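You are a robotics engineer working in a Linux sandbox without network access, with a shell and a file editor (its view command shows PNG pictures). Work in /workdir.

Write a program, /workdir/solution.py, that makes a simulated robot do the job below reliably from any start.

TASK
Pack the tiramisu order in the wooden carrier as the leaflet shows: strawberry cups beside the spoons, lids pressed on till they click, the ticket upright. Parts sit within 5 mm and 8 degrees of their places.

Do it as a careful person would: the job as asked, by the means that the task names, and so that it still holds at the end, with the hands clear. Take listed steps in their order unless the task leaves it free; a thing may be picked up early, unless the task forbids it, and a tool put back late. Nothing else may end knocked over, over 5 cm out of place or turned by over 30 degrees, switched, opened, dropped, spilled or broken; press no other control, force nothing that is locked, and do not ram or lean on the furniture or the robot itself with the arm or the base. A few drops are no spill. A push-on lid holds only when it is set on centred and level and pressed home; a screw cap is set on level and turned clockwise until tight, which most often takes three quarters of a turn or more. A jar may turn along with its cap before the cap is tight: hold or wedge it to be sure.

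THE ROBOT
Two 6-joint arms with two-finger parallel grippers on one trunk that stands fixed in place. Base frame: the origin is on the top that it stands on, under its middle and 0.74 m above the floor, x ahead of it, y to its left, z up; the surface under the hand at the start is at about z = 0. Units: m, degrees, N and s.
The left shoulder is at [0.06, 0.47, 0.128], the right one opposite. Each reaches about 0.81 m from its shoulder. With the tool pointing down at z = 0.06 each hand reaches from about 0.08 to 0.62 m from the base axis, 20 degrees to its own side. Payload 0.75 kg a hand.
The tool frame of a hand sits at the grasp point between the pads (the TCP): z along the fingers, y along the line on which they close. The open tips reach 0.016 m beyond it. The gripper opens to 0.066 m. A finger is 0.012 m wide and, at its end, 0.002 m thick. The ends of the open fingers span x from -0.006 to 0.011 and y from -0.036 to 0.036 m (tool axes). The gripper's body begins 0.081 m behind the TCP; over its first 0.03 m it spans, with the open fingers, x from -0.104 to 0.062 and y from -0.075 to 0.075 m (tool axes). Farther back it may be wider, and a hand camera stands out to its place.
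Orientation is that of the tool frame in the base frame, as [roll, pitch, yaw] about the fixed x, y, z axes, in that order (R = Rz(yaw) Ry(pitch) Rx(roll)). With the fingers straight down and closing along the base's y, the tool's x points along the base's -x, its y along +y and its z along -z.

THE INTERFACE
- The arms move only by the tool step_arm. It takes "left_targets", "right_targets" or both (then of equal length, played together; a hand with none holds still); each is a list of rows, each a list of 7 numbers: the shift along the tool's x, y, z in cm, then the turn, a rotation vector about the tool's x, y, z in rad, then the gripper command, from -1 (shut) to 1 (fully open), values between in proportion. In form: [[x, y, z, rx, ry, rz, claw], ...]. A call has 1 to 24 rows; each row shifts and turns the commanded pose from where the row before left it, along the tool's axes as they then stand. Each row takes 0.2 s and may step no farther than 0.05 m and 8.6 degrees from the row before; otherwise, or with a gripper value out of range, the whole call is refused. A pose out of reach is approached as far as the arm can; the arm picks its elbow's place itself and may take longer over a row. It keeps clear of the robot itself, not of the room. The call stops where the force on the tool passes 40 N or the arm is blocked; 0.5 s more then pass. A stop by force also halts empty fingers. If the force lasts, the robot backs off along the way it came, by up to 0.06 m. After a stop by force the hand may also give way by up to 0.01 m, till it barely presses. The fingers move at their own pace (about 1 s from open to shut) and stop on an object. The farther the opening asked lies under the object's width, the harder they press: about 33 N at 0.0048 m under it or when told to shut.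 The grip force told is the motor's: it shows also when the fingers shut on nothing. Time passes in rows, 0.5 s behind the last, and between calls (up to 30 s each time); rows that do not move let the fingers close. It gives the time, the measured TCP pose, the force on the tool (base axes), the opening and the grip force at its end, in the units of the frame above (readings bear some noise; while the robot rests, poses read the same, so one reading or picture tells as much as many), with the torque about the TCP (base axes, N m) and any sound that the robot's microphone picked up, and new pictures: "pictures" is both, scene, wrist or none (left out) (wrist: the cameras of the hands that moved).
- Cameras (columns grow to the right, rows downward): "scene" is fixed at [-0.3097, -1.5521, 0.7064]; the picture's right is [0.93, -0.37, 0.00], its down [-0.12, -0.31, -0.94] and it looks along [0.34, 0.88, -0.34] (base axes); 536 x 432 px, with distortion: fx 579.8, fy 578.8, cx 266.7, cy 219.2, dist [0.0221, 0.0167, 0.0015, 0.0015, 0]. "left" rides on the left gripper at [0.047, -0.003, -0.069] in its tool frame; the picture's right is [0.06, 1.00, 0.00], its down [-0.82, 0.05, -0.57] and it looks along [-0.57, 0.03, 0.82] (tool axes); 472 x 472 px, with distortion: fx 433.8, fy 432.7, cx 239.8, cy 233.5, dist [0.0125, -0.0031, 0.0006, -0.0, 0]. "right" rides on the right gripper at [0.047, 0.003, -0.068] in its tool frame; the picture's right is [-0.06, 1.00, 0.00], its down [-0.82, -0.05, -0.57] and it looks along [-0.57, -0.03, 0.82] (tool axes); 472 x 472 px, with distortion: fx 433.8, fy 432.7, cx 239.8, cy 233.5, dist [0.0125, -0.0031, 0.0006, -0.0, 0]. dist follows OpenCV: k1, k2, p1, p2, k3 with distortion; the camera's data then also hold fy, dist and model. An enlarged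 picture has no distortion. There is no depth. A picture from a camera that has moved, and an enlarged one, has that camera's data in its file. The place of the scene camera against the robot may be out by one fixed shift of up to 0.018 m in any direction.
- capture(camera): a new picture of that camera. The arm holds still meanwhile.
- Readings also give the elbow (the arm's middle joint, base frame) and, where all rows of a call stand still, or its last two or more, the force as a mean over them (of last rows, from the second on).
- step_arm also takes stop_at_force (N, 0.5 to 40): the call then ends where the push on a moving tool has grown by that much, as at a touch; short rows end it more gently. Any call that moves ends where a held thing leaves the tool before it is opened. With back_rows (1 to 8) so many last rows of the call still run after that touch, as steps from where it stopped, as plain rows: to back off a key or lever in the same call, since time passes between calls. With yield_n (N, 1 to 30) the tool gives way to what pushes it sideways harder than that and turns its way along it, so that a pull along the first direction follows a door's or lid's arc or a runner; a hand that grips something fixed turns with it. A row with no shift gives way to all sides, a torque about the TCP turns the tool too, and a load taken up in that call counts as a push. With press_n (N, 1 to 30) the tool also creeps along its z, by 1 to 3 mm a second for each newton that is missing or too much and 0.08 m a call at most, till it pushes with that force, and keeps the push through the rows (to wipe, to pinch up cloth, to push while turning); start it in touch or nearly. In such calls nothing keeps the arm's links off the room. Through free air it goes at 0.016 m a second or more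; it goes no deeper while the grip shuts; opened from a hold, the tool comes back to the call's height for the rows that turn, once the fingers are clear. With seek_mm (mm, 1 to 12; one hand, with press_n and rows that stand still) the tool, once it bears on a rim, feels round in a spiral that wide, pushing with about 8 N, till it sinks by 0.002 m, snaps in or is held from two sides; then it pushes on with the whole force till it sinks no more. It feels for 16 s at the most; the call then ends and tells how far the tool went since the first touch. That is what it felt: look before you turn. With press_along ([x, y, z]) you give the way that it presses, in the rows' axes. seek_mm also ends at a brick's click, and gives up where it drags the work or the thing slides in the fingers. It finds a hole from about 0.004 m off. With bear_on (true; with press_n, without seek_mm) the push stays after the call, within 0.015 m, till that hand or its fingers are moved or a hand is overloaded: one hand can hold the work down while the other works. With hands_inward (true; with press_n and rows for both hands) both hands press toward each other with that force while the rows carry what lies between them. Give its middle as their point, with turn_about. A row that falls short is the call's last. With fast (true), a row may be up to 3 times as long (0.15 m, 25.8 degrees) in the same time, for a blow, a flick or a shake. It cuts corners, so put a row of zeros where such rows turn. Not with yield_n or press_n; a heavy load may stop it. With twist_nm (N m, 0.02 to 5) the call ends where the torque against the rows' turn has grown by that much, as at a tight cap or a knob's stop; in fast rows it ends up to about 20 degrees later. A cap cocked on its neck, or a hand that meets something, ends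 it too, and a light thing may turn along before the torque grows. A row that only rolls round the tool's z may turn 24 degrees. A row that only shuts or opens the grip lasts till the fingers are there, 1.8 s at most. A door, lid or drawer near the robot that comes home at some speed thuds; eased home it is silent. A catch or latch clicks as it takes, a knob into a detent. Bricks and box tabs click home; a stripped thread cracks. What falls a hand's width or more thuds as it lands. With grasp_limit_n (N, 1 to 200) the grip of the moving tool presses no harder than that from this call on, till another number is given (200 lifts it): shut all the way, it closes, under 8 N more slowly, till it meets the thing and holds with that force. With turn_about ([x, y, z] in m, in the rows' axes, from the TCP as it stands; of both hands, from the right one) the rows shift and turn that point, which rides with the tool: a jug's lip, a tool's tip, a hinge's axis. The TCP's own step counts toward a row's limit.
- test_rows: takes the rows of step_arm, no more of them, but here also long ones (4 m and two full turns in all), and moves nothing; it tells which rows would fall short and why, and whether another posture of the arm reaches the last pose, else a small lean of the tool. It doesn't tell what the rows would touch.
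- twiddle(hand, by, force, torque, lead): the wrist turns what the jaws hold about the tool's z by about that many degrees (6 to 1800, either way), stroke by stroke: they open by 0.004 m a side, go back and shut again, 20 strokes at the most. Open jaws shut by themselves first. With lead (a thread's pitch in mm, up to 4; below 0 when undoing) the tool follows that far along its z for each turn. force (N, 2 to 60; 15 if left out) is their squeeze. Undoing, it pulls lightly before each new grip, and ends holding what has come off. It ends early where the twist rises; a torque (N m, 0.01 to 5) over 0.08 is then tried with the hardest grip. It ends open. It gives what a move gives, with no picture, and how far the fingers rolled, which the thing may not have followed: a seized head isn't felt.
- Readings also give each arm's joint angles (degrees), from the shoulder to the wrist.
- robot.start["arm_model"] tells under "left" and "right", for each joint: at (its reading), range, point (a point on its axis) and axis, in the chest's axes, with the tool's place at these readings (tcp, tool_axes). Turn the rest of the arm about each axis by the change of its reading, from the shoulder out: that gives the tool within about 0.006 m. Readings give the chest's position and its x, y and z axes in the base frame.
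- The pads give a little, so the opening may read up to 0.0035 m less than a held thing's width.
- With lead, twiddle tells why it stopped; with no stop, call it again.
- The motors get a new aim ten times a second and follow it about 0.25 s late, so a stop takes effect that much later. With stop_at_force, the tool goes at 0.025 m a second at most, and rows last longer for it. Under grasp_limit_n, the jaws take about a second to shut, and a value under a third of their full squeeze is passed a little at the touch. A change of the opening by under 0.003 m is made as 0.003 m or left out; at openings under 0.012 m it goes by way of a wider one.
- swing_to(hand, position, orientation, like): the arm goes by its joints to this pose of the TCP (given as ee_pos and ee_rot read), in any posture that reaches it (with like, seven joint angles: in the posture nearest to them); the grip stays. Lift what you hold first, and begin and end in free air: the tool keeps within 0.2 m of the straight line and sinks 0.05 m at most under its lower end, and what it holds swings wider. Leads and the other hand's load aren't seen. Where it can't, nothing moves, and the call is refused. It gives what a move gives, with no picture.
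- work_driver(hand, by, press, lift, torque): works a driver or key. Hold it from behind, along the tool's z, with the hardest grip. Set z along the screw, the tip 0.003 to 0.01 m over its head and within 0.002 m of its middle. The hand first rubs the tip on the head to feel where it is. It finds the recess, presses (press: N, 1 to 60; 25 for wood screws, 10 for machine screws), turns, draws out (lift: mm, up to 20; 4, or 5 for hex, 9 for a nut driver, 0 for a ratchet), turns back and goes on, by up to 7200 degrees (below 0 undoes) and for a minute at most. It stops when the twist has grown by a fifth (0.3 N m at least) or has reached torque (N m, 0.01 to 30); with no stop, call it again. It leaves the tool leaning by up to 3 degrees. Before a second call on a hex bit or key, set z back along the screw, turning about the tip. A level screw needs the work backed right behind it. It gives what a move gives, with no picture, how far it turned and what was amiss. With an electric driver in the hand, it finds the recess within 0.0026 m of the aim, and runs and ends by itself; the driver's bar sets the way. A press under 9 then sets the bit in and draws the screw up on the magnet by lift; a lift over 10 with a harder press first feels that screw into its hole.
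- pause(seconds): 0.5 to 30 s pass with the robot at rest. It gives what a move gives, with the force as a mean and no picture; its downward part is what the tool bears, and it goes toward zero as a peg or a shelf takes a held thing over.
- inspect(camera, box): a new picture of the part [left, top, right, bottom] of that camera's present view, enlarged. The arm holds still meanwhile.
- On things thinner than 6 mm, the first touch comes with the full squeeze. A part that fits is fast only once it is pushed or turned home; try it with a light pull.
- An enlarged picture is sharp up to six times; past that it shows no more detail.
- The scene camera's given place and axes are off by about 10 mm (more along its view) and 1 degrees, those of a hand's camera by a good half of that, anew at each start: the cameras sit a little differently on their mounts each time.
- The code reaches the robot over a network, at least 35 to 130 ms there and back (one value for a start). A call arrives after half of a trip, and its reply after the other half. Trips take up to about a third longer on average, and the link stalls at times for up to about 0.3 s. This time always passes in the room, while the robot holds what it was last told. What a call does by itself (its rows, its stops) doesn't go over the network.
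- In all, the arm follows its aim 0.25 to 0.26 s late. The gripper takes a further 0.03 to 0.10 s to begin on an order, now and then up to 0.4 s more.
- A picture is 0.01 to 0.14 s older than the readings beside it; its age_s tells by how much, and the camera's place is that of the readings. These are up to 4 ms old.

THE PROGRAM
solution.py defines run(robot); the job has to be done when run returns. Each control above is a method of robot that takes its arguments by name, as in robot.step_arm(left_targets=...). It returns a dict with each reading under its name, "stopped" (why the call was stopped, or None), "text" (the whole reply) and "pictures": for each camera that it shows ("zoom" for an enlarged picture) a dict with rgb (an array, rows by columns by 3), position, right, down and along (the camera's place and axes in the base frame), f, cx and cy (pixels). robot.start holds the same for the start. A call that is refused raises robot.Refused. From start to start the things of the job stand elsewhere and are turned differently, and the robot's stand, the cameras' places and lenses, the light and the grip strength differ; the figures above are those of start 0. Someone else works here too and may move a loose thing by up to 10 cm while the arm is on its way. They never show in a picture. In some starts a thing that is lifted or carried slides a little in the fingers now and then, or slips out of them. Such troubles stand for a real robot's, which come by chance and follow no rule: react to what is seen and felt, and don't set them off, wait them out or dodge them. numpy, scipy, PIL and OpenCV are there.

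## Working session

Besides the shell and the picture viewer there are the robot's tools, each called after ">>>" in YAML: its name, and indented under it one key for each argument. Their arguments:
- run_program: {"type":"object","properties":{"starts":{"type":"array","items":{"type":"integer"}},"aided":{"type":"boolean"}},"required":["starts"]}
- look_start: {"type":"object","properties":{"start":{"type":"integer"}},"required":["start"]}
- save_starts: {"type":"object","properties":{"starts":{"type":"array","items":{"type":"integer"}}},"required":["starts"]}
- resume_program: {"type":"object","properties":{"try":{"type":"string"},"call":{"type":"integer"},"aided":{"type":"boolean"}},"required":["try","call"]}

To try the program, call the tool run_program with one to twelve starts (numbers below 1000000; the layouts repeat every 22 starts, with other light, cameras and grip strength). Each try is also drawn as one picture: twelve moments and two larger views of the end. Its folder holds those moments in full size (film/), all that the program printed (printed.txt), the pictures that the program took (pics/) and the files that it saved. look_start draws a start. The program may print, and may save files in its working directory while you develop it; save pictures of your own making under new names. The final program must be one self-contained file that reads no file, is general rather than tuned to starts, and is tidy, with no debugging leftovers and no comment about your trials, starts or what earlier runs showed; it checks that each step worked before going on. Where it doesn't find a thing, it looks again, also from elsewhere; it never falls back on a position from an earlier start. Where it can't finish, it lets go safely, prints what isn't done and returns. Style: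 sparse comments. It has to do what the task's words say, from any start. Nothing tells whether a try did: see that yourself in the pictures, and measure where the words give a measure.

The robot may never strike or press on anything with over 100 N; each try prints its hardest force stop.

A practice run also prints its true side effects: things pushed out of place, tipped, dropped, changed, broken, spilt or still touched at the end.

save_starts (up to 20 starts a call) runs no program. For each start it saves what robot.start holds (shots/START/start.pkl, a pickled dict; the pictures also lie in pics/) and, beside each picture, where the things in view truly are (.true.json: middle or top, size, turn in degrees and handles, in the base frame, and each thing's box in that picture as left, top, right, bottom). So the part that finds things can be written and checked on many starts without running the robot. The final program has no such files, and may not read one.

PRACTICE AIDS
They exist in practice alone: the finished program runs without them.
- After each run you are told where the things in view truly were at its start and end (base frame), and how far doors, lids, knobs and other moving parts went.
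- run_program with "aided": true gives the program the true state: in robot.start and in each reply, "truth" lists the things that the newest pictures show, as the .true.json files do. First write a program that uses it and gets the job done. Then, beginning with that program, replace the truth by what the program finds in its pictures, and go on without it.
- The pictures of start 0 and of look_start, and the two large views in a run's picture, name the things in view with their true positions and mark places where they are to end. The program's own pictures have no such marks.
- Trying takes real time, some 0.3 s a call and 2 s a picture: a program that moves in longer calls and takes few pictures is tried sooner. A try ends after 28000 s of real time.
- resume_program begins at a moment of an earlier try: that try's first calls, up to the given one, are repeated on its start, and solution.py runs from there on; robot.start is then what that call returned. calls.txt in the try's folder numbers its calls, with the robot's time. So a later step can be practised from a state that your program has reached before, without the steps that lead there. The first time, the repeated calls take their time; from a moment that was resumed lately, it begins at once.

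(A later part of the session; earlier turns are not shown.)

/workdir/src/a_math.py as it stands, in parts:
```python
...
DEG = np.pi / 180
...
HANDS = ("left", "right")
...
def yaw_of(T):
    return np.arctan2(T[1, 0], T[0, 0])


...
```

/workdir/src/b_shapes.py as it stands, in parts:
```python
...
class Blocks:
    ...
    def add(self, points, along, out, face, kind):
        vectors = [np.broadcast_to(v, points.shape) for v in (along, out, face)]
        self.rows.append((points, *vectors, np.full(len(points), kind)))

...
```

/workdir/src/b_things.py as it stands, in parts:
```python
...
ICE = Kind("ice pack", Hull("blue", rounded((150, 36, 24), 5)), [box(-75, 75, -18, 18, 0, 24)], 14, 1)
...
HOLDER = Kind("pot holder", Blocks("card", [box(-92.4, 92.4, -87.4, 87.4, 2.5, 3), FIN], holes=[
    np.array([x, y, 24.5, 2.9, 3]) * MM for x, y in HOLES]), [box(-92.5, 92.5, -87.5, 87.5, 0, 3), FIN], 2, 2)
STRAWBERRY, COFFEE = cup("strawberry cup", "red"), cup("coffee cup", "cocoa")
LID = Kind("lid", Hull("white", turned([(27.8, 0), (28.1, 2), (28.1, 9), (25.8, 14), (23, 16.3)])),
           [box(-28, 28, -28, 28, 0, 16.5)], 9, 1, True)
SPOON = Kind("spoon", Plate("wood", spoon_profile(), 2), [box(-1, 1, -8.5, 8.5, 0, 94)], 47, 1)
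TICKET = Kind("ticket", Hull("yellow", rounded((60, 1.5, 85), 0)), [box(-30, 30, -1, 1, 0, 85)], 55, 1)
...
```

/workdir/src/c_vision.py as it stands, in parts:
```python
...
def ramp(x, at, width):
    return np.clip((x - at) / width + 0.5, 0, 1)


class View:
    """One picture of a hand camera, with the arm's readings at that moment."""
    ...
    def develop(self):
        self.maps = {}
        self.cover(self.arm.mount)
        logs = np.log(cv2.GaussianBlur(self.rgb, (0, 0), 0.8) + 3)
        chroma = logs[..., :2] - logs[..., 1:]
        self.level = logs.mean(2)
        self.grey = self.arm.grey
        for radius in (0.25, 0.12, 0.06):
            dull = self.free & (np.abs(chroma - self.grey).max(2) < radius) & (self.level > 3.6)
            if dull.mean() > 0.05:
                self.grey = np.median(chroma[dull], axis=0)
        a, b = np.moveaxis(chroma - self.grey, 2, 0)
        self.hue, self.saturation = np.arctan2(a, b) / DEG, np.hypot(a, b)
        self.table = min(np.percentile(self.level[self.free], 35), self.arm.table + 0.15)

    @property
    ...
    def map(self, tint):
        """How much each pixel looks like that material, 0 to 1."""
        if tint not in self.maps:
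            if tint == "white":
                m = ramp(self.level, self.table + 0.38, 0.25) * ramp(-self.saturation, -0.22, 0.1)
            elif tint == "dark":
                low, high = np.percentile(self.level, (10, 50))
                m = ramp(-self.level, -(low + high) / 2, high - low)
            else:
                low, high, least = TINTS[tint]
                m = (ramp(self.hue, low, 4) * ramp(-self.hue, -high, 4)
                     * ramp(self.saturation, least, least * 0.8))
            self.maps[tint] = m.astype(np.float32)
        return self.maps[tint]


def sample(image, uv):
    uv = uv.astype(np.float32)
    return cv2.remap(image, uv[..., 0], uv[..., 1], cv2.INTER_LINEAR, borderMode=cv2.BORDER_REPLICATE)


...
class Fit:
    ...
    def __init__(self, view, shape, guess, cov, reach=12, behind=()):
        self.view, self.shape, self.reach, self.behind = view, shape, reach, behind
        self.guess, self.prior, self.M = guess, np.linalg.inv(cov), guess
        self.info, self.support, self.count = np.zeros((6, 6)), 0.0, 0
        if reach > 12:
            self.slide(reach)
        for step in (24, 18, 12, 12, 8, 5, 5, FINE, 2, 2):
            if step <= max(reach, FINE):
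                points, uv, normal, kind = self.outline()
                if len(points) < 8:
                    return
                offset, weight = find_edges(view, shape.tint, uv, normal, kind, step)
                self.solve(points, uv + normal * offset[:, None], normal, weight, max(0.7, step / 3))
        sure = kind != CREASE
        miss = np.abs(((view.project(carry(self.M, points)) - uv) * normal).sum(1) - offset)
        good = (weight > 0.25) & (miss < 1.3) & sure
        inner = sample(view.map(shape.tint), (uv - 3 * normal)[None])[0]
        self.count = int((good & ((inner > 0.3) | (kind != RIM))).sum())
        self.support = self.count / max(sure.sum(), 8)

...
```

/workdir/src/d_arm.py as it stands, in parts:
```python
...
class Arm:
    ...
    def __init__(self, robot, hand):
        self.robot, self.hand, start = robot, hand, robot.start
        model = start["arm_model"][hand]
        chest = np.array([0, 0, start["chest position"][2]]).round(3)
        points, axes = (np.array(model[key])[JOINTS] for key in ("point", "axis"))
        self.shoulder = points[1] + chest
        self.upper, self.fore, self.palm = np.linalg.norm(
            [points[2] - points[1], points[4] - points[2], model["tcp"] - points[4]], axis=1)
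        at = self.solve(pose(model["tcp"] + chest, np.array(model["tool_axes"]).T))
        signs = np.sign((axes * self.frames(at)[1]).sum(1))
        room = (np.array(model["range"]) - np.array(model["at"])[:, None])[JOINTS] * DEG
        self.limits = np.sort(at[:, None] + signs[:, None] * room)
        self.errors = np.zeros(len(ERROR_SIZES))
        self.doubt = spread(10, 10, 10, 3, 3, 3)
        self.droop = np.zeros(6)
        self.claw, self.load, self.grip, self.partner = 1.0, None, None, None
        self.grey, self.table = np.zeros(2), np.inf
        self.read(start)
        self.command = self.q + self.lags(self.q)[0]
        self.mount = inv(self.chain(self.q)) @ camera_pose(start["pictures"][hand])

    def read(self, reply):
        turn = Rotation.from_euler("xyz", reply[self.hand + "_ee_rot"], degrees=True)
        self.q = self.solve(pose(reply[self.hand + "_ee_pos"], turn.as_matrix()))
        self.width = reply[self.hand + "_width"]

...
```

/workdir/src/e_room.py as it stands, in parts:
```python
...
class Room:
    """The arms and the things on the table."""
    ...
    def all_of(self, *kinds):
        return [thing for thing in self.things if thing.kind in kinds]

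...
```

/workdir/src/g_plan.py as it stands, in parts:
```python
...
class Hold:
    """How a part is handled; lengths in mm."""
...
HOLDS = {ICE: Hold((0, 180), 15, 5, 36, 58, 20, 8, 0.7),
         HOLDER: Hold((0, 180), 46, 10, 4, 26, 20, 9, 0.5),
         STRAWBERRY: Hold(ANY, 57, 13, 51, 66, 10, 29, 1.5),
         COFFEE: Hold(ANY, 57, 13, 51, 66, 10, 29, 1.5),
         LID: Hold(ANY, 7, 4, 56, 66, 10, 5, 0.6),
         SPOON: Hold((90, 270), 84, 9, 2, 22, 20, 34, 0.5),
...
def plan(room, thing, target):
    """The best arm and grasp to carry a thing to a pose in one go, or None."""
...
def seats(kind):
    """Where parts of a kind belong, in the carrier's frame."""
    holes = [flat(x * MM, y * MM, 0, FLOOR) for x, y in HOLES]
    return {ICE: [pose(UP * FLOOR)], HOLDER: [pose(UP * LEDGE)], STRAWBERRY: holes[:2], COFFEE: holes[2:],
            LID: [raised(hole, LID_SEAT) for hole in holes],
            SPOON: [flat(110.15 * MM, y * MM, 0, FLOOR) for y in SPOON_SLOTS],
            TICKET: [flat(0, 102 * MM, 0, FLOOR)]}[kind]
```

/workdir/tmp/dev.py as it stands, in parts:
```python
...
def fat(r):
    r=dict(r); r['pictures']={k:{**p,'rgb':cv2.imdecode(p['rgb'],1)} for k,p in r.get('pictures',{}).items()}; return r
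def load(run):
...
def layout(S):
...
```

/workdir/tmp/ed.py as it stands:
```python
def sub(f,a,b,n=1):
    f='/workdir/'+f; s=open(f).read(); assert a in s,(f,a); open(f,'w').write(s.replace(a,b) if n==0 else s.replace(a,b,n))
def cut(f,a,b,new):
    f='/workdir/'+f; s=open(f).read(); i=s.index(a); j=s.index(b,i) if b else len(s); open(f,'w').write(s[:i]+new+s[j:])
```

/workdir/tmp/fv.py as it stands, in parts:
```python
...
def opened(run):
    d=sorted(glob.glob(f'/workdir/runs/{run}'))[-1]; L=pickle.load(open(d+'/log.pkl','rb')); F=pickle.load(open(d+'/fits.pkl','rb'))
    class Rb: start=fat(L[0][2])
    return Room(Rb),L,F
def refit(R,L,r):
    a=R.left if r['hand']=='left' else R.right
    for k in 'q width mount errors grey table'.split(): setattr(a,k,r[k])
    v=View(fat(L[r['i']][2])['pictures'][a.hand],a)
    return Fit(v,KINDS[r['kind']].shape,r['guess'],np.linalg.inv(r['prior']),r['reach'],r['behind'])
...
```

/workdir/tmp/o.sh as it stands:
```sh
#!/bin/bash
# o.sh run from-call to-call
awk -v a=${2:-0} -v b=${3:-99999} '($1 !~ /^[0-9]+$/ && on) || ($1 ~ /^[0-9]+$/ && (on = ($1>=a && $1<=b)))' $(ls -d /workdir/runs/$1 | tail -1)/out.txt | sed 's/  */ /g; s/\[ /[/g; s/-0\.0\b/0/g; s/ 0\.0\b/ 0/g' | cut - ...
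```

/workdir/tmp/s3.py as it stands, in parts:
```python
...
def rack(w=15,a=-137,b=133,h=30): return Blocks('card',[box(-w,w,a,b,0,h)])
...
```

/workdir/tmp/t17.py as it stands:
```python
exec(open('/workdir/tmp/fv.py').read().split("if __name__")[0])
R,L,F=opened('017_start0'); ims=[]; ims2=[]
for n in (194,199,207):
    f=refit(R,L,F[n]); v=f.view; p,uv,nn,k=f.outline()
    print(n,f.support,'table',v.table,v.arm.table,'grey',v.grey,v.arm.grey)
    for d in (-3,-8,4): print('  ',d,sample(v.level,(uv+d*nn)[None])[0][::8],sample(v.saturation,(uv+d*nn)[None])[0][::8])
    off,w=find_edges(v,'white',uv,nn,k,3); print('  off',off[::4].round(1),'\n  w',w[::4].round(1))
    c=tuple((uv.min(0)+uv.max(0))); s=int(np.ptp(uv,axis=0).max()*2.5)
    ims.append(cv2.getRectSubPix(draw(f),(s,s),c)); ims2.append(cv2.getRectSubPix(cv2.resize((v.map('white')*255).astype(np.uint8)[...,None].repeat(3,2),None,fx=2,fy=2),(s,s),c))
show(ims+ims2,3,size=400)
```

View /workdir/tmp/m.png

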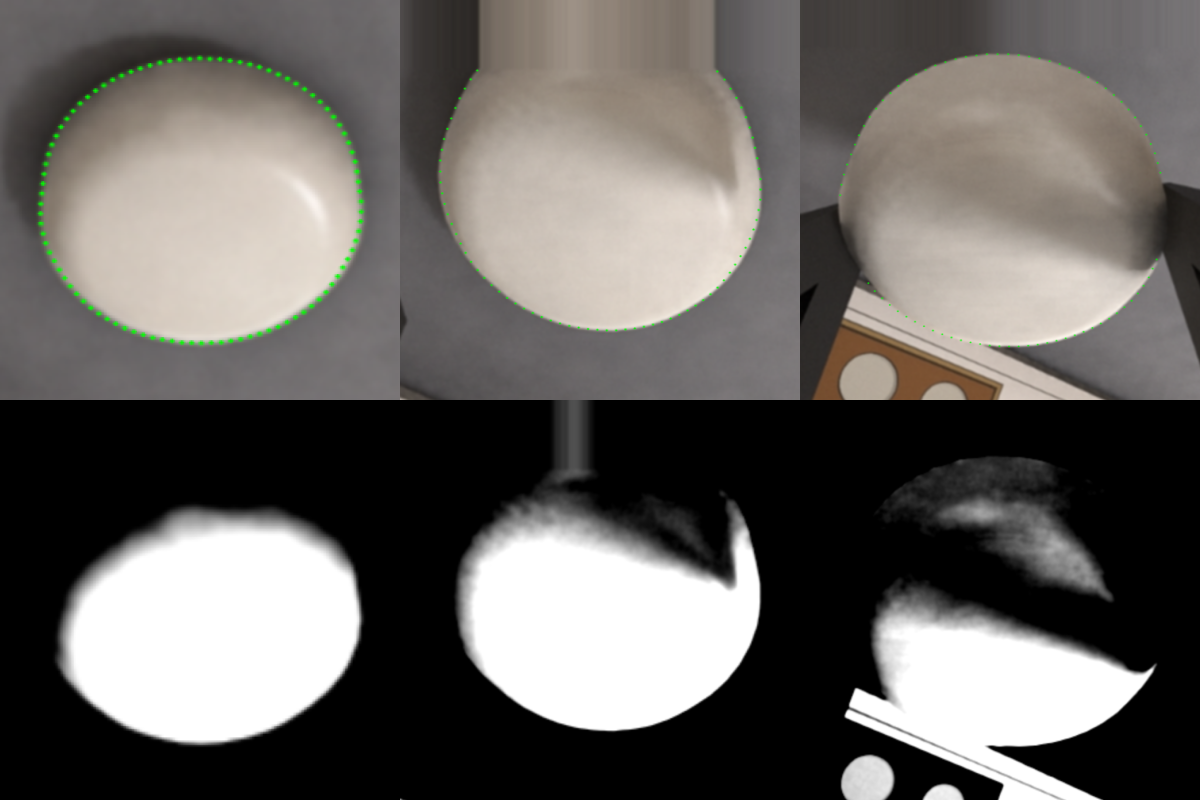

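```bash
cd /workdir && ls runs/017_start0 runs/017_start0/film start0 start0/pics && bash tmp/o.sh 017_start0 | tail -40 && cat runs/017_start0/truth.json | head -c 1500
```

```text
runs/017_start0:
calls.txt
film
film.png
fits.pkl
log.pkl
out.txt
pics
printed.txt
solution.py

runs/017_start0/film:
00_0s.png
01_27s.png
02_62s.png
03_82s.png
04_110s.png
05_142s.png
06_178s.png
07_225s.png
08_279s.png
09_328s.png
10_410s.png
11_481s.png

start0:
pics

start0/pics:
000_left.json
000_left.png
000_right.json
000_right.png
000_scene.json
000_scene.png
 327 456 fit#200 r lid BAD 0.51 49 [0.0 1.0 -1.1 -0.1 0.1 0] tru [0.5 1.9 -0.8] y82 t0
 327 456 fit#201 r lid BAD 0.51 49 [-1.9 -1.0 -1.2 -0.1 0.2 -0.3] tru [0.6 1.9 -0.9] y82 t0
 327 456 fit#202 r lid BAD 0.31 30 [11.7 9.3 1.0 0.1 -0.1 0.1] tru [110.1 112.2 1.2] y82 t0
 327 456 fit#203 r lid BAD 0.00 0 [-1.0 -5.1 0 0 0 0] tru [0.5 1.8 0.2] y108 t0
 327 456 fit#204 r lid BAD 0.24 23 [13.5 -6.4 0.3 0 0 0.2] tru [111.9 -31.4 0.5] y82 t0
 327 456 fit#205 r lid BAD 0.00 0 [0.8 0.1 0 0 0 0] tru [-64.7 55.0 0.3] y82 t0
 327 456 plan right tilt 16 cost 0.24
 327 456 pick right lid 
 329 459 fit#206 r lid OK 0.63 39 [-0.8 0.6 -0.6 0 0 0] tru [-0.3 1.5 -0.3] y82 t0
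 337 467 descend gate 16: 32.8/2.1 25.1/1.0 17.9/1.4 15.9/0.5 12.7/0.1 11.0/0.9 7.6/1.0 3.8/1.1 -0.1/1.2 [-0.1 0 0] [1.8 2.5 4.7]
 338 469 shut 55.5 F 8.8
 340 471 fit#207 r lid BAD 0.33 26 [-0.1 0 0 0 0.1 0] tru [-0.7 2.1 -0.7] y82 t0
 340 471 fit#208 r lid BAD 0.33 26 [-0.1 0 -0.1 0.1 0 0] tru [-0.7 2.1 -0.7] y82 t0
 340 471 pick TROUBLE the lid isn't in the hand
 344 476 fit#209 r lid BAD 0.01 1 [0.0 0.9 0.1 0 0 0] tru [-21.5 19.8 0.4] y82 t0
 344 476 fit#210 r lid BAD 0.52 50 [-0.2 -3.3 -1.0 -0.1 0.2 0.7] tru [0.2 1.6 -0.7] y83 t0
 344 476 fit#211 r lid BAD 0.31 30 [12.4 8.7 0.9 0.1 -0.1 0.2] tru [88.8 129.6 1.1] y82 t0
 344 476 fit#212 r lid BAD 0.00 0 [10.2 -1.5 0.1 0 0 0.1] tru [7.6 1.4 0.4] y108 t0
 344 476 fit#213 r lid BAD 0.22 21 [14.0 -6.9 0.3 0 0 -0.1] tru [90.4 -14.0 0.6] y82 t0
 344 476 fit#214 r lid BAD 0.00 0 [0 0.8 0 0 0 0] tru [7.4 -104.3 -26.7] y-168 t0
 344 476 plan right tilt 16 cost 0.24
 344 476 pick right lid 
 346 478 fit#215 r lid BAD 0.02 1 [0.2 0.1 0.1 0 0 0] tru [-21.3 19.0 0.3] y82 t0
 346 478 pick TROUBLE the lid isn't where it was
Traceback (most recent call last):
 File "solution.py", line 1485, in run
 try: _run(r)
 ~~~~^^^
 File "solution.py", line 1417, in run
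 place(room, arm, seat)
 ~~~~~^^^^^^^^^^^^^^^^^
 File "solution.py", line 1472, in g
 try: r=f(*a,**k)
 ~^^^^^^^^
 File "solution.py", line 1367, in place
 thing, hold, carrier = arm.load, HOLDS[arm.load.kind], room.carrier
 ^^^^^^^^^^^^^
AttributeError: 'NoneType' object has no attribute 'kind'

 348 481 end, real 494 scat: runs/017_start0/truth.json: No such file or directory
```

```bash
cd /workdir && cat tmp/t11.py | head -40; cat > tmp/t18.py <<'EOF'
exec(open('/workdir/tmp/dev.py').read())
# lid/table colours at the start pictures of all saved starts
for S in range(22):
    st=pickle.load(open(f'/workdir/shots/{S}/start.pkl','rb')); out=[]
    for h in HANDS:
        tj=json.load(open(f'/workdir/shots/{S}/pics/000_{h}.true.json')); rgb=cv2.GaussianBlur(st['pictures'][h]['rgb'].astype(np.float32),(0,0),1)
        lg=np.log(rgb+3); lev=lg.mean(2); w=lg[...,0]-lg[...,2]
        for t in tj['things']:
            if 'lid' in t['name'] and 'box' in t:
                l,u,r,b=map(int,t['box'])
                if l<8 or u<8 or r>464 or b>380: continue
                yy,xx=np.mgrid[:472,:472]; e=np.hypot((xx-(l+r)/2)/((r-l)/2),(yy-(u+b)/2)/((b-u)/2))
                i=e<.62; o=(e>1.1)&(e<1.35)
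                def two(m):
                    lo,hi=np.percentile(lev[m],(8,70)); return '%.2f/%.2f %.2f/%.2f'%(lo,np.median(w[m&(lev<=lo+.02)]),hi,np.median(w[m&(abs(lev-hi)<.03)]))
                out.append(h[0]+' in '+two(i)+' out '+two(o)); break
    print(S,' | '.join(out))
EOF
python3 tmp/t18.py
```

```text
exec(open('/workdir/tmp/dev.py').read())
names={'carrier':'carrier','ice pack':'ice','pot holder':'holder','strawberry cup':'straw','coffee cup':'coffee','lid':'lid','spoon':'spoon','ticket':'ticket'}
def report(R):
    W=truthT([t for t in R.truth if 'carrier' in t['name']][0]); out=[]
    for t in R.things:
        if t.T is None: out.append(t.kind.name+' NONE'); continue
        if t.kind.name not in names: out.append('%s (%.3f %.3f %d)'%(t.kind.name,*t.T[:2,3],yaw_of(t.T)/DEG)); continue
        T=t.T if t is R.carrier else W@inv(R.carrier.T)@t.T
        X=min((truthT(x) for x in R.truth if names[t.kind.name] in x['name']),key=lambda X:np.linalg.norm((X-T)[:2,3]))
        out.append('%s %.0f%s'%(t.kind.name[:4],np.linalg.norm((X-T)[:2,3])*1e3,'' if t.kind.round else '/%.0f'%(wrap(yaw_of(T)-yaw_of(X))/DEG)))
    print('  ',', '.join(out))
for S in (0,1,3,6,17):
    R,V,L=load(f'013_start{S}'); A=[v for k,v in enumerate(V[:14]) if k%7!=4]; t0=time.time()
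    print(S,locate(R,R.carrier,A),calibrate_on_carrier(R,A))
    for a in R.arms: a.doubt=spread(3,3,3,.8,.8,.8)
    understand(R,A); report(R); t1=time.time()
    A+=V[14:19]+V[28:33]; print('  ',calibrate_on_carrier(R,A))
    for a in R.arms: a.doubt=spread(1.2,1.2,1.2,.3,.3,.3)
    understand(R,A); report(R); print('   %.1f %.1f s'%(t1-t0,time.time()-t1))
0 r in 5.02/0.16 5.04/0.15 out 4.00/0.10 4.27/0.07
1 r in 5.12/0.14 5.15/0.14 out 4.20/0.07 4.42/0.06
2 r in 5.03/0.18 5.11/0.19 out 3.35/0.17 4.31/0.11
3 r in 5.12/0.19 5.16/0.18 out 4.17/0.15 4.39/0.11
4 r in 4.80/0.14 4.82/0.13 out 3.74/0.09 4.00/0.05
5 r in 5.15/0.10 5.21/0.09 out 4.24/0.04 4.45/0.01
6 r in 4.93/0.11 4.99/0.10 out 4.03/0.02 4.32/-0.02
7 l in 3.75/0.01 4.72/-0.00 out 3.71/0.01 4.29/-0.05 | r in 5.02/0.04 5.08/0.03 out 3.58/0.01 4.31/-0.06
8 r in 5.26/0.18 5.29/0.18 out 4.39/0.12 4.54/0.09
9 r in 5.00/0.04 5.04/0.04 out 4.06/-0.02 4.26/-0.04
10 r in 5.05/0.10 5.10/0.10 out 4.03/0.04 4.34/0.00
11 r in 4.64/0.25 4.82/0.23 out 3.61/0.20 4.19/0.11
12 r in 5.25/0.19 5.27/0.19 out 4.27/0.15 4.50/0.12
13 r in 5.15/0.11 5.18/0.10 out 4.25/0.02 4.43/0.03
14 r in 4.85/0.12 4.89/0.12 out 3.94/0.03 4.14/0.00
15 r in 4.88/0.14 4.99/0.13 out 3.94/0.07 4.27/0.05
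16 r in 5.02/0.23 5.05/0.23 out 4.08/0.16 4.27/0.16
17 r in 5.14/0.11 5.21/0.10 out 4.22/0.05 4.49/0.02
18 r in 5.04/0.20 5.07/0.20 out 4.08/0.17 4.29/0.13
19 r in 4.99/0.19 5.05/0.19 out 3.71/0.20 4.23/0.11
20 r in 5.16/0.16 5.19/0.16 out 4.18/0.10 4.42/0.08
21 r in 4.82/0.17 4.86/0.17 out 3.87/0.10 4.12/0.05
```

```bash
cd /workdir && python3 - <<'EOF'
exec(open('tmp/ed.py').read())
sub('src/c_vision.py','''        self.hue, self.saturation = np.arctan2(a, b) / DEG, np.hypot(a, b)
''','''        self.hue, self.saturation, self.warmth = np.arctan2(a, b) / DEG, np.hypot(a, b), a + b
''')
sub('src/c_vision.py','''                m = ramp(self.level, self.table + 0.38, 0.25) * ramp(-self.saturation, -0.22, 0.1)
''','''                bright = self.level + 2.5 * np.clip(self.warmth, 0, 0.2)  # what lies in shade looks warmer
                m = ramp(bright, self.table + 0.42, 0.4) * ramp(-self.saturation, -0.23, 0.1)
''')
EOF
python3 tmp/t17.py | grep table; python3 tmp/t11.py
```

```text
194 0.6666666666666666 table 4.6671786 4.5171785 grey [ 0.04 -0.01] [ 0.04 -0.01]
199 0.625 table 4.6671786 4.5171785 grey [0.05 0.05] [ 0.04 -0.01]
207 0.65 table 4.6671786 4.5171785 grey [0.06 0.05] [ 0.04 -0.01]
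0 True [1.7  0.57 0.92 2.17 1.28 0.53]
   carr 2/1, leaflet (0.524 -0.020 0), rack (0.499 0.353 0), ice  5/180, pot  2/-1, stra 2, stra 2, coff 1, coff 3, lid 3, lid 2, lid 1, lid 4, spoo 2/-0, spoo 7/-0, spoo 2/-0, spoo 2/-0, tick 2/-0
   [1.47 1.51 1.06 1.43 2.12 0.9  0.74 1.51 1.03 0.87 0.86 0.95 2.73 0.87 1.2  0.56]
   carr 2/1, leaflet (0.524 -0.020 0), rack (0.498 0.354 0), ice  6/180, pot  3/-1, stra 2, stra 1, coff 1, coff 3, lid 3, lid 2, lid 2, lid 6, spoo 1/-1, spoo 6/-1, spoo 2/-1, spoo 2/-1, tick 1/-1
   6.5 3.5 s
1 True [1.06 0.47 1.68 3.2  1.53 0.62 2.32]
   carr 3/-0, leaflet (0.540 0.008 0), rack (0.503 0.352 0), ice  2/180, pot  2/-180, stra 0, stra 2, coff 1, coff 2, lid 2, lid 1, lid 1, lid 0, spoo 4/0, spoo 2/0, spoo 4/0, spoo 4/0, tick 3/0
   [1.4  1.98 1.9  2.05 1.06 1.97 0.9  1.45 2.89 2.47 1.1  1.57 1.22 1.16 0.51 1.14 1.66]
   carr 4/-0, leaflet (0.540 0.008 0), rack (0.504 0.352 0), ice  3/180, pot  2/-180, stra 1, stra 2, coff 1, coff 0, lid 2, lid 2, lid 1, lid 1, spoo 3/0, spoo 3/0, spoo 3/0, spoo 3/0, tick 2/0
   6.3 3.6 s
3 True [1.25 0.82 1.92 1.07 0.85 1.35]
   carr 1/-0, leaflet (0.440 -0.104 0), rack (0.404 0.250 0), ice  4/-1, pot  2/-0, stra 2, stra 1, coff 1, coff 2, lid 1, lid 2, lid 1, lid 1, spoo 1/-0, spoo 5/-0, spoo 1/-0, spoo 1/-0, tick 1/-0
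   [1.78 1.5  0.96 1.77 1.19 1.11 1.1  1.02 1.43 1.42 0.59 0.4  1.09 0.4  0.5  2.23]
   carr 1/-0, leaflet (0.440 -0.100 0), rack (0.404 0.250 0), ice  6/-1, pot  3/-1, stra 2, stra 2, coff 2, coff 3, lid 2, lid 2, lid 2, lid 2, spoo 0/-0, spoo 6/-0, spoo 1/-0, spoo 1/-0, tick 1/-0
   6.1 3.5 s
6 True [6.8  0.64 3.51 1.43 1.15 2.31]
   carr 5/0, leaflet (0.496 -0.072 0), rack (0.454 0.301 0), ice  1/180, pot  1/1, stra 2, stra 0, coff 1, coff 3, lid 3, lid 1, lid 4, lid 3, spoo 3/0, spoo 3/0, spoo 4/0, spoo 4/0, tick 2/0
   [2.2  1.19 0.93 0.48 0.89 1.88 0.67 1.22 0.86 1.96 0.77 0.85 1.11 1.44 3.01 0.79 1.13 1.21]
   carr 7/0, leaflet (0.496 -0.072 0), rack (0.456 0.301 0), ice  3/180, pot  1/1, stra 1, stra 1, coff 1, coff 3, lid 0, lid 1, lid 1, lid 1, spoo 4/-0, spoo 2/-0, spoo 4/-0, spoo 4/-0, tick 3/-0
   6.3 3.8 s
17 True [0.95 2.72 0.72 1.   0.95]
   carr 5/-1, leaflet (0.540 -0.116 0), rack (0.504 0.246 0), ice  4/-0, pot  1/180, stra 1, stra 0, coff 2, coff 1, lid 1, lid 0, lid 1, lid 1, spoo 5/0, spoo 2/0, spoo 5/0, spoo 5/0, tick 4/0
   [2.86 1.54 2.14 1.22 0.92 1.07 1.52 1.17 2.49 0.44 0.71 0.65 1.36 1.46 1.15]
   carr 6/-1, leaflet (0.544 -0.116 0), rack (0.506 0.244 0), ice  2/-0, pot  1/180, stra 1, stra 1, coff 2, coff 1, lid 1, lid 1, lid 1, lid 0, spoo 3/-0, spoo 4/-0, spoo 3/-0, spoo 3/-0, tick 2/-0
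   6.1 3.3 s
```

```bash
cd /workdir && cat > tmp/t19.py <<'EOF'
exec(open('/workdir/tmp/fv.py').read().split("if __name__")[0])
R,L,F=opened('017_start0'); seen=set()
for r in F:
    if r['i'] in seen: continue
    seen.add(r['i'])
    a=R.left if r['hand']=='left' else R.right
    for k in 'q width mount errors grey table'.split(): setattr(a,k,r[k])
    v=View(fat(L[r['i']][2])['pictures'][a.hand],a)
    fing=~cv2.erode((~v.free).astype(np.uint8),np.ones((31,31)),borderValue=0).astype(bool)
    rgb=v.rgb[~fing]
    print(r['i'],r['hand'][0],r['kind'][:5],v.grey,'%.2f'%np.percentile(v.level[v.free],35),'fing %.2f'%np.median(v.level[~fing]),'mean %.0f'%v.rgb.mean(),v.rgb.mean((0,1)).round())
EOF
python3 tmp/t19.py | awk 'NR%2==0'
```

```text
17 r carri [ 0.04 -0.01] 4.50 fing 3.45 mean 90 [101.  89.  81.]
3 l carri [0.04 0.01] 4.47 fing 3.59 mean 83 [90. 82. 76.]
9 l carri [ 0.02 -0.  ] 4.82 fing 3.84 mean 119 [124. 118. 115.]
13 l carri [ 0.02 -0.  ] 4.74 fing 3.67 mean 103 [106. 103. 102.]
21 r carri [ 0.04 -0.  ] 4.23 fing 3.50 mean 77 [77. 75. 78.]
25 r carri [ 0.04 -0.  ] 4.25 fing 3.50 mean 77 [76. 76. 80.]
29 r carri [-0.01 -0.01] 4.15 fing 3.28 mean 95 [106.  94.  85.]
33 r carri [0.07 0.05] 4.61 fing 3.63 mean 114 [135. 115.  92.]
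38 l carri [0.12 0.15] 4.42 fing 3.80 mean 90 [109.  91.  71.]
42 l carri [0.04 0.02] 4.42 fing 3.64 mean 82 [96. 83. 68.]
47 l carri [0.06 0.07] 4.51 fing 3.97 mean 100 [115. 101.  85.]
52 l ice p [ 0.01 -0.01] 4.76 fing 3.48 mean 110 [101. 109. 120.]
71 l ice p [0.05 0.03] 4.39 fing 3.58 mean 73 [67. 74. 79.]
95 l ice p [0.07 0.06] 4.56 fing 3.65 mean 90 [98. 92. 81.]
100 l pot h [0.03 0.  ] 4.57 fing 3.52 mean 94 [111.  94.  77.]
115 l pot h [0.04 0.03] 4.13 fing 3.38 mean 64 [81. 63. 48.]
121 r carri [0.04 0.01] 4.16 fing 3.80 mean 88 [101.  87.  76.]
134 r carri [0.04 0.01] 4.22 fing 3.85 mean 92 [106.  91.  79.]
157 r pot h [0.04 0.01] 4.19 fing 3.78 mean 90 [104.  90.  78.]
163 r straw [ 0.04 -0.  ] 4.55 fing 3.47 mean 106 [121. 101.  95.]
181 r straw [0.07 0.05] 4.55 fing 3.57 mean 106 [129. 102.  88.]
197 r straw [0.07 0.05] 4.62 fing 3.61 mean 118 [140. 114.  99.]
201 r straw [ 0.04 -0.01] 4.48 fing 3.43 mean 94 [105.  92.  85.]
215 r straw [ 0.04 -0.01] 4.22 fing 3.40 mean 71 [95. 63. 54.]
221 l carri [0.05 0.04] 4.17 fing 3.69 mean 75 [89. 75. 62.]
236 l straw [0.05 0.04] 4.11 fing 3.63 mean 72 [84. 71. 59.]
242 l coffe [0.05 0.04] 4.26 fing 3.50 mean 80 [87. 79. 73.]
259 l coffe [0.07 0.07] 4.11 fing 3.46 mean 71 [86. 70. 57.]
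275 l coffe [0.06 0.06] 4.03 fing 3.36 mean 70 [86. 69. 55.]
279 r coffe [ 0.04 -0.01] 4.47 fing 3.64 mean 90 [99. 88. 82.]
297 l coffe [0.05 0.03] 4.31 fing 3.60 mean 66 [73. 65. 60.]
303 r carri [0.05 0.02] 4.10 fing 3.84 mean 87 [100.  85.  76.]
318 r coffe [0.05 0.02] 4.16 fing 3.92 mean 94 [108.  92.  82.]
323 r lid [0.05 0.05] 4.72 fing 3.65 mean 123 [132. 122. 114.]
329 r lid [0.05 0.05] 4.74 fing 3.69 mean 130 [141. 129. 121.]
344 r lid [ 0.04 -0.01] 4.75 fing 3.63 mean 129 [137. 128. 122.]
```

```bash
cd /workdir && python3 - <<'EOF'
exec(open('tmp/ed.py').read())
cut('src/c_vision.py','''        self.grey = self.arm.grey
''','''        self.hue, self.sat''','''        self.grey = self.arm.grey
        if self.grey is None:
            self.grey = np.zeros(2)
            for radius in (0.25, 0.12, 0.06):
                dull = self.free & (np.abs(chroma - self.grey).max(2) < radius) & (self.level > 3.6)
                if dull.mean() > 0.05:
                    self.grey = np.median(chroma[dull], axis=0)
        a, b = np.moveaxis(chroma - self.grey, 2, 0)
''')
sub('src/d_arm.py','self.grey, self.table = np.zeros(2), np.inf','self.grey, self.table = None, np.inf')
EOF
cat > tmp/t20.py <<'EOF'
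exec(open('/workdir/tmp/fv.py').read().split("if __name__")[0])
R,L,F=opened(sys.argv[1]); n0=int(sys.argv[2]) if len(sys.argv)>2 else 0
for n,r in enumerate(F):
    if n<n0: continue
    f=refit(R,L,r); g=f.support>.6 and f.count>=20
    if g!=r['good'] or (g and abs(f.support-r['support'])>.1): print(n,r['i'],r['hand'][0],r['kind'],'%.2f -> %.2f'%(r['support'],f.support),f.count)
EOF
python3 tmp/t20.py 017_start0 60;python3 tmp/t17.py | grep table
```

```text
60 19 r lid 0.84 -> 1.00 96
78 23 r lid 0.62 -> 1.00 96
79 25 r lid 0.38 -> 1.00 27
94 29 r carrier 0.55 -> 0.78 218
104 27 r rack 0.22 -> 0.82 91
124 19 r lid 0.68 -> 1.00 96
125 17 r lid 0.65 -> 1.00 96
127 19 r lid 0.82 -> 1.00 96
133 23 r lid 0.62 -> 1.00 96
164 182 l strawberry cup 0.84 -> 0.98 44
194 321 r lid 0.50 -> 0.67 64
195 321 r lid 0.50 -> 0.67 64
199 323 r lid 0.60 -> 0.76 55
200 327 r lid 0.51 -> 0.70 67
201 327 r lid 0.51 -> 0.70 67
207 340 r lid 0.33 -> 0.88 70
208 340 r lid 0.33 -> 0.88 70
210 344 r lid 0.52 -> 0.74 71
194 0.6666666666666666 table 4.6671786 4.5171785 grey [ 0.04 -0.01] [ 0.04 -0.01]
199 0.7638888888888888 table 4.6671786 4.5171785 grey [ 0.04 -0.01] [ 0.04 -0.01]
207 0.875 table 4.6671786 4.5171785 grey [ 0.04 -0.01] [ 0.04 -0.01]
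```

```bash
cd /workdir && python3 - <<'EOF'
exec(open('tmp/ed.py').read())
sub('src/c_vision.py','self.table + 0.42, 0.4','self.table + 0.36, 0.4')
sub('src/c_vision.py','''inner = sample(view.map(shape.tint), (uv - 3 * normal)[None])[0]''','''inner = sample(view.map(shape.tint), np.array([uv - 3 * normal, uv - 8 * normal])).max(0)''')
EOF
python3 tmp/t20.py 017_start0 60 | tail -22; python3 tmp/t11.py | grep carr | awk 'NR%2==0'
```

```text
94 29 r carrier 0.55 -> 0.78 218
104 27 r rack 0.22 -> 0.92 102
105 29 r rack 0.68 -> 0.91 89
116 42 l strawberry cup 0.62 -> 0.82 62
124 19 r lid 0.68 -> 1.00 96
125 17 r lid 0.65 -> 1.00 96
127 19 r lid 0.82 -> 1.00 96
133 23 r lid 0.62 -> 1.00 96
160 176 r strawberry cup 0.77 -> 0.90 56
161 181 r strawberry cup 0.73 -> 0.87 55
164 182 l strawberry cup 0.84 -> 0.98 44
170 220 r strawberry cup 0.71 -> 0.88 60
175 236 l strawberry cup 0.78 -> 0.94 73
194 321 r lid 0.50 -> 1.00 96
195 321 r lid 0.50 -> 1.00 96
199 323 r lid 0.60 -> 0.81 58
200 327 r lid 0.51 -> 1.00 96
201 327 r lid 0.51 -> 1.00 96
206 329 r lid 0.63 -> 0.73 46
207 340 r lid 0.33 -> 0.88 70
208 340 r lid 0.33 -> 0.88 70
210 344 r lid 0.52 -> 1.00 96
   carr 2/1, leaflet (0.524 -0.020 0), rack (0.498 0.354 0), ice  6/180, pot  3/-1, stra 2, stra 1, coff 1, coff 3, lid 3, lid 2, lid 2, lid 6, spoo 1/-1, spoo 6/-1, spoo 2/-1, spoo 2/-1, tick 1/-1
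   carr 4/-0, leaflet (0.540 0.008 0), rack (0.504 0.352 0), ice  3/180, pot  2/-180, stra 1, stra 2, coff 1, coff 0, lid 2, lid 2, lid 1, lid 1, spoo 3/0, spoo 3/0, spoo 3/0, spoo 3/0, tick 2/0
   carr 1/-0, leaflet (0.440 -0.104 0), rack (0.404 0.250 0), ice  6/-1, pot  3/-1, stra 2, stra 2, coff 2, coff 3, lid 2, lid 2, lid 2, lid 2, spoo 0/-0, spoo 6/-0, spoo 1/-0, spoo 1/-0, tick 1/-0
   carr 7/0, leaflet (0.500 -0.076 0), rack (0.456 0.301 0), ice  3/180, pot  1/1, stra 1, stra 1, coff 1, coff 3, lid 0, lid 1, lid 1, lid 1, spoo 4/-0, spoo 2/-0, spoo 4/-0, spoo 4/-0, tick 3/-0
   carr 6/-1, leaflet (0.544 -0.116 0), rack (0.506 0.244 0), ice  2/-0, pot  1/180, stra 1, stra 1, coff 2, coff 1, lid 1, lid 1, lid 1, lid 0, spoo 3/-0, spoo 4/-0, spoo 3/-0, spoo 3/-0, tick 2/-0
```

```bash
cd /workdir && cat > tmp/t21.py <<'EOF'
exec(open('/workdir/tmp/dev.py').read())
for S in range(22):
    R=layout(S); C=R.carrier.T; o=[]
    for s in seats(SPOON)[::3]+seats(TICKET):
        d=(C@s)[:2,3]-R.left.shoulder[:2]; e=(C@s)[:2,3]-R.right.shoulder[:2]; o.append('L%.2f@%.0f R%.2f'%(np.hypot(*d),np.arctan2(d[1],d[0])/DEG,np.hypot(*e)))
    print(S,C[:2,3],'%.0f'%(yaw_of(C)/DEG),R.rack.T[:2,3],o)
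R,L,F=(lambda d:(None,pickle.load(open(d+'/log.pkl','rb')),None))('/workdir/runs/017_start0')
last={}
for i,(n,k,r) in enumerate(L):
    tr=r.get('truth')
    if tr and r['pictures']:
        for t in (tr['things'] if isinstance(tr,dict) else tr):
            if 'straw' in t['name'] and i<165: print(i,round(r['t']),t['name'],np.round(t['centre'],3),end='; ')
EOF
python3 tmp/t21.py
```

```text
0 [0.32 0.06] -90 [0.5  0.35] ['L0.56@-69 R0.47', 'L0.61@-58 R0.53', 'L0.55@-48 R0.64']
1 [0.37 0.08] -175 [0.5  0.35] ['L0.40@-61 R0.63', 'L0.51@-66 R0.52', 'L0.59@-57 R0.55']
2 [0.34 0.08] -90 [0.5  0.35] ['L0.55@-66 R0.49', 'L0.60@-56 R0.56', 'L0.55@-46 R0.67']
3 [ 0.29 -0.02] -88 [0.4  0.25] ['L0.63@-74 R0.38', 'L0.67@-64 R0.45', 'L0.59@-56 R0.56']
4 [0.27 0.07] 150 [0.5  0.35] ['L0.33@-64 R0.66', 'L0.41@-78 R0.55', 'L0.52@-72 R0.48']
5 [0.3  0.08] 101 [0.5  0.35] ['L0.39@-44 R0.73', 'L0.34@-61 R0.67', 'L0.43@-71 R0.55']
6 [0.31 0.  ] 45 [0.45 0.3 ] ['L0.57@-50 R0.63', 'L0.45@-51 R0.66', 'L0.43@-66 R0.57']
7 [0.31 0.1 ] -92 [0.5  0.35] ['L0.51@-69 R0.50', 'L0.57@-58 R0.55', 'L0.51@-47 R0.67']
8 [0.31 0.08] -84 [0.45 0.35] ['L0.55@-68 R0.47', 'L0.59@-57 R0.55', 'L0.52@-47 R0.66']
9 [0.33 0.08] 178 [0.5  0.35] ['L0.37@-63 R0.63', 'L0.47@-70 R0.52', 'L0.56@-61 R0.52']
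10 [ 0.31 -0.  ] -91 [0.5  0.25] ['L0.61@-72 R0.41', 'L0.66@-62 R0.47', 'L0.59@-53 R0.59']
11 [0.31 0.09] -88 [0.5  0.35] ['L0.53@-69 R0.49', 'L0.58@-58 R0.55', 'L0.51@-47 R0.66']
12 [0.3  0.08] -98 [0.5  0.35] ['L0.52@-71 R0.48', 'L0.58@-61 R0.52', 'L0.53@-50 R0.64']
13 [0.39 0.08] -74 [0.5  0.35] ['L0.59@-60 R0.52', 'L0.63@-49 R0.62', 'L0.56@-41 R0.72']
14 [0.36 0.08] -94 [0.5  0.35] ['L0.55@-65 R0.50', 'L0.62@-55 R0.56', 'L0.57@-45 R0.67']
15 [0.38 0.04] 79 [0.5  0.35] ['L0.52@-39 R0.73', 'L0.42@-47 R0.70', 'L0.46@-61 R0.58']
16 [0.3  0.13] -81 [0.45 0.35] ['L0.50@-67 R0.52', 'L0.54@-55 R0.59', 'L0.47@-44 R0.70']
17 [ 0.4  -0.01] -94 [0.5  0.25] ['L0.65@-65 R0.45', 'L0.72@-56 R0.52', 'L0.66@-48 R0.63']
18 [ 0.31 -0.02] -88 [0.5  0.25] ['L0.63@-72 R0.39', 'L0.67@-63 R0.46', 'L0.60@-54 R0.57']
19 [0.33 0.11] -117 [0.5  0.35] ['L0.47@-69 R0.53', 'L0.56@-61 R0.53', 'L0.55@-48 R0.64']
20 [ 0.25 -0.02] -93 [0.45 0.3 ] ['L0.61@-78 R0.37', 'L0.65@-68 R0.42', 'L0.57@-59 R0.54']
21 [0.31 0.09] -97 [0.5  0.35] ['L0.51@-70 R0.49', 'L0.57@-59 R0.54', 'L0.52@-48 R0.65']
0 0 strawberry tiramisu cup [ 0.24 -0.12  0.03]; 0 0 strawberry tiramisu cup [ 0.34 -0.21  0.03]; Traceback (most recent call last):
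  File "/workdir/tmp/t21.py", line 13, in <module>
    if 'straw' in t['name'] and i<165: print(i,round(r['t']),t['name'],np.round(t['centre'],3),end='; ')
                                                     ~^^^^^
KeyError: 't'
```

```bash
cd /workdir && cat tmp/t13.py; cat > tmp/t22.py <<'EOF'
exec(open('/workdir/tmp/dev.py').read())
L=pickle.load(open('/workdir/runs/017_start0/log.pkl','rb'))
class Rb: start=fat(L[0][2])
R=Room(Rb); print(R.left.upper,R.left.fore,R.left.palm,R.left.limits/DEG)
for i,(n,k,r) in enumerate(L):
    tr=r.get('truth')
    if tr and r['pictures'] and 0<i<165:
        s=[str(np.round(t['centre'][:2],3)) for t in (tr['things'] if isinstance(tr,dict) else tr) if 'straw' in t['name']]
        if s: print(i,*s,end='; ')
print()
TILTS=np.arange(-64,65,8)*DEG
for S in (3,10,13,17,18,20,14,2):
    R=layout(S); C=R.carrier.T
    for kind in (ICE,HOLDER,STRAWBERRY,COFFEE,LID):
        for t,s in zip(R.all_of(kind),seats(kind)): t.T=C@s
    o=[]
    for name,h in (('face',Hold((90,270),84,9,2,22,20,34,.5)),('edge',Hold((0,180),83,7,17,36,20,34,.5))):
        HOLDS[SPOON]=h
        for s in seats(SPOON):
            ps=[plan(R,t,C@s) for t in R.all_of(SPOON)]
            o.append('/'.join('--' if p is None else '%.0f:%.1f'%(-np.arcsin(p[1][2,0])/DEG,p[2]) for p in ps[::3]))
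        o.append('|')
    p=plan(R,R.all_of(TICKET)[0],C@seats(TICKET)[0]); o.append('--' if p is None else '%.0f:%.1f'%(-np.arcsin(p[1][2,0])/DEG,p[2]))
    print(S,*o)
EOF
python3 tmp/t22.py; grep -n "" runs/017_start0/out.txt | sed -n '/pick right straw/{=;p}' | head; bash tmp/o.sh 017_start0 135 170 | cut -c1-110 | grep -v "fit#"
```

```text
exec(open('/workdir/tmp/dev.py').read())
for S in range(22):
    R=layout(S); out=[]; t0=time.time(); used={}
    for th in R.things[3:]:
        if th.T is None: out.append('?'); continue
        k=used[th.kind]=used.get(th.kind,-1)+1; seat=seats(th.kind)[k]
        p=plan(R,th,R.carrier.T@seat)
        if p is None: out.append('NONE')
        else:
            a,g,c=p; tilt=np.arcsin(np.hypot(*g[:2,2]))/DEG*np.sign(g[2,0]*-1)
            out.append('%s%+d:%.1f'%(a.hand[0],-tilt,c))
        th.seat=seat; th.T=R.carrier.T@seat
    print(S,' '.join('%-9s'%o for o in out),'%.1fs'%(time.time()-t0))
0.30586645778836224 0.3000116831058417 0.199818517660401 [[-175.01  174.99]
 [-182.8    -8.8 ]
 [  -9.19  166.81]
 [-174.97  175.03]
 [-105.03  125.97]
 [-175.04  174.96]]
3 [ 0.24 -0.12] [ 0.34 -0.21]; 5 [ 0.24 -0.12] [ 0.34 -0.21]; 7 [ 0.24 -0.12] [ 0.34 -0.21]; 9 [ 0.24 -0.12] [ 0.34 -0.21]; 11 [ 0.24 -0.12] [ 0.34 -0.21]; 13 [ 0.24 -0.12] [ 0.34 -0.21]; 15 [ 0.24 -0.12] [ 0.34 -0.21]; 17 [ 0.24 -0.12] [ 0.34 -0.21]; 19 [ 0.24 -0.12] [ 0.34 -0.21]; 21 [ 0.24 -0.12] [ 0.34 -0.21]; 23 [ 0.24 -0.12] [ 0.34 -0.21]; 25 [ 0.24 -0.12] [ 0.34 -0.21]; 27 [ 0.24 -0.12] [ 0.34 -0.21]; 29 [ 0.24 -0.12] [ 0.34 -0.21]; 31 [ 0.24 -0.12] [ 0.34 -0.21]; 33 [ 0.24 -0.12] [ 0.34 -0.21]; 35 [ 0.24 -0.12] [ 0.34 -0.21]; 38 [ 0.24 -0.12] [ 0.34 -0.21]; 40 [ 0.24 -0.12] [ 0.34 -0.21]; 42 [ 0.24 -0.12] [ 0.34 -0.21]; 45 [ 0.24 -0.12] [ 0.34 -0.21]; 47 [ 0.24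 -0.12] [ 0.34 -0.21]; 50 [ 0.24 -0.12] [ 0.34 -0.21]; 52 [ 0.24 -0.12] [ 0.34 -0.21]; 65 [ 0.24 -0.12] [ 0.34 -0.21]; 69 [ 0.24 -0.12] [ 0.34 -0.21]; 71 [ 0.24 -0.12] [ 0.34 -0.21]; 72 [ 0.24 -0.12] [ 0.34 -0.21]; 95 [ 0.24 -0.12] [ 0.34 -0.21]; 96 [ 0.24 -0.12] [ 0.34 -0.21]; 100 [ 0.24 -0.12] [ 0.34 -0.21]; 102 [ 0.24 -0.12] [ 0.34 -0.21]; 115 [ 0.24 -0.12] [ 0.34 -0.21]; 118 [ 0.24 -0.12] [ 0.34 -0.21]; 120 [ 0.24 -0.12] [ 0.34 -0.21]; 121 [ 0.24 -0.12] [ 0.34 -0.21]; 133 [ 0.24 -0.12] [ 0.34 -0.21]; 134 [ 0.24 -0.12] [ 0.34 -0.21]; 156 [ 0.24 -0.12] [ 0.34 -0.21]; 157 [ 0.24 -0.12] [ 0.34 -0.21]; 161 [ 0.24 -0.12] [ 0.34 -0.21]; 163 [ 0.24 -0.12] [ 0.34 -0.21]; 
3 --/-- --/-- --/-- --/-- | 24:0.5/24:0.5 32:0.5/32:0.5 32:0.6/32:0.6 40:0.6/40:0.6 | 16:0.1
10 --/-- 56:2.5/56:1.7 --/-64:1.6 --/-- | 24:0.4/24:0.4 24:0.5/24:0.4 32:0.5/32:0.5 40:0.6/40:0.6 | 16:0.1
13 --/-56:1.4 --/-56:1.3 --/-56:1.4 --/56:1.9 | 16:0.2/16:0.2 24:0.2/24:0.2 24:0.2/24:0.2 32:0.3/32:0.3 | 8:0.1
17 --/-64:1.5 --/-- --/-- --/-- | 40:0.6/40:0.6 48:0.7/40:0.8 48:1.2/48:1.9 --/-- | --
18 --/-- --/-- --/-- --/-- | 32:0.5/32:0.5 32:0.5/32:0.5 40:0.6/40:0.6 40:0.6/40:0.6 | 24:0.2
 153 228 descend gate 9: 17.9/1.5 14.2/2.0 12.0/1.6 12.4/0.6 12.6/0.5 13.1/1.0 13.2/1.1 13.3/1.5 11.8/0.3 10.1
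 153 228 lower -> True
 161 240 plan right tilt 16 cost 0.13
 161 240 pick right strawberry cup Traceback (most recent call last):
  File "/workdir/tmp/t22.py", line 20, in <module>
    ps=[plan(R,t,C@s) for t in R.all_of(SPOON)]
        ~~~~^^^^^^^^^
  File "/workdir/src/g_plan.py", line 55, in plan
    take = effort(room, arm, thing.T @ grasps, thing)
                             ~~~~~~~~^~~~~~~~
ValueError: matmul: Input operand 0 does not have enough dimensions (has 0, gufunc core with signature (n?,k),(k,m?)->(n?,m?) requires 1)
```

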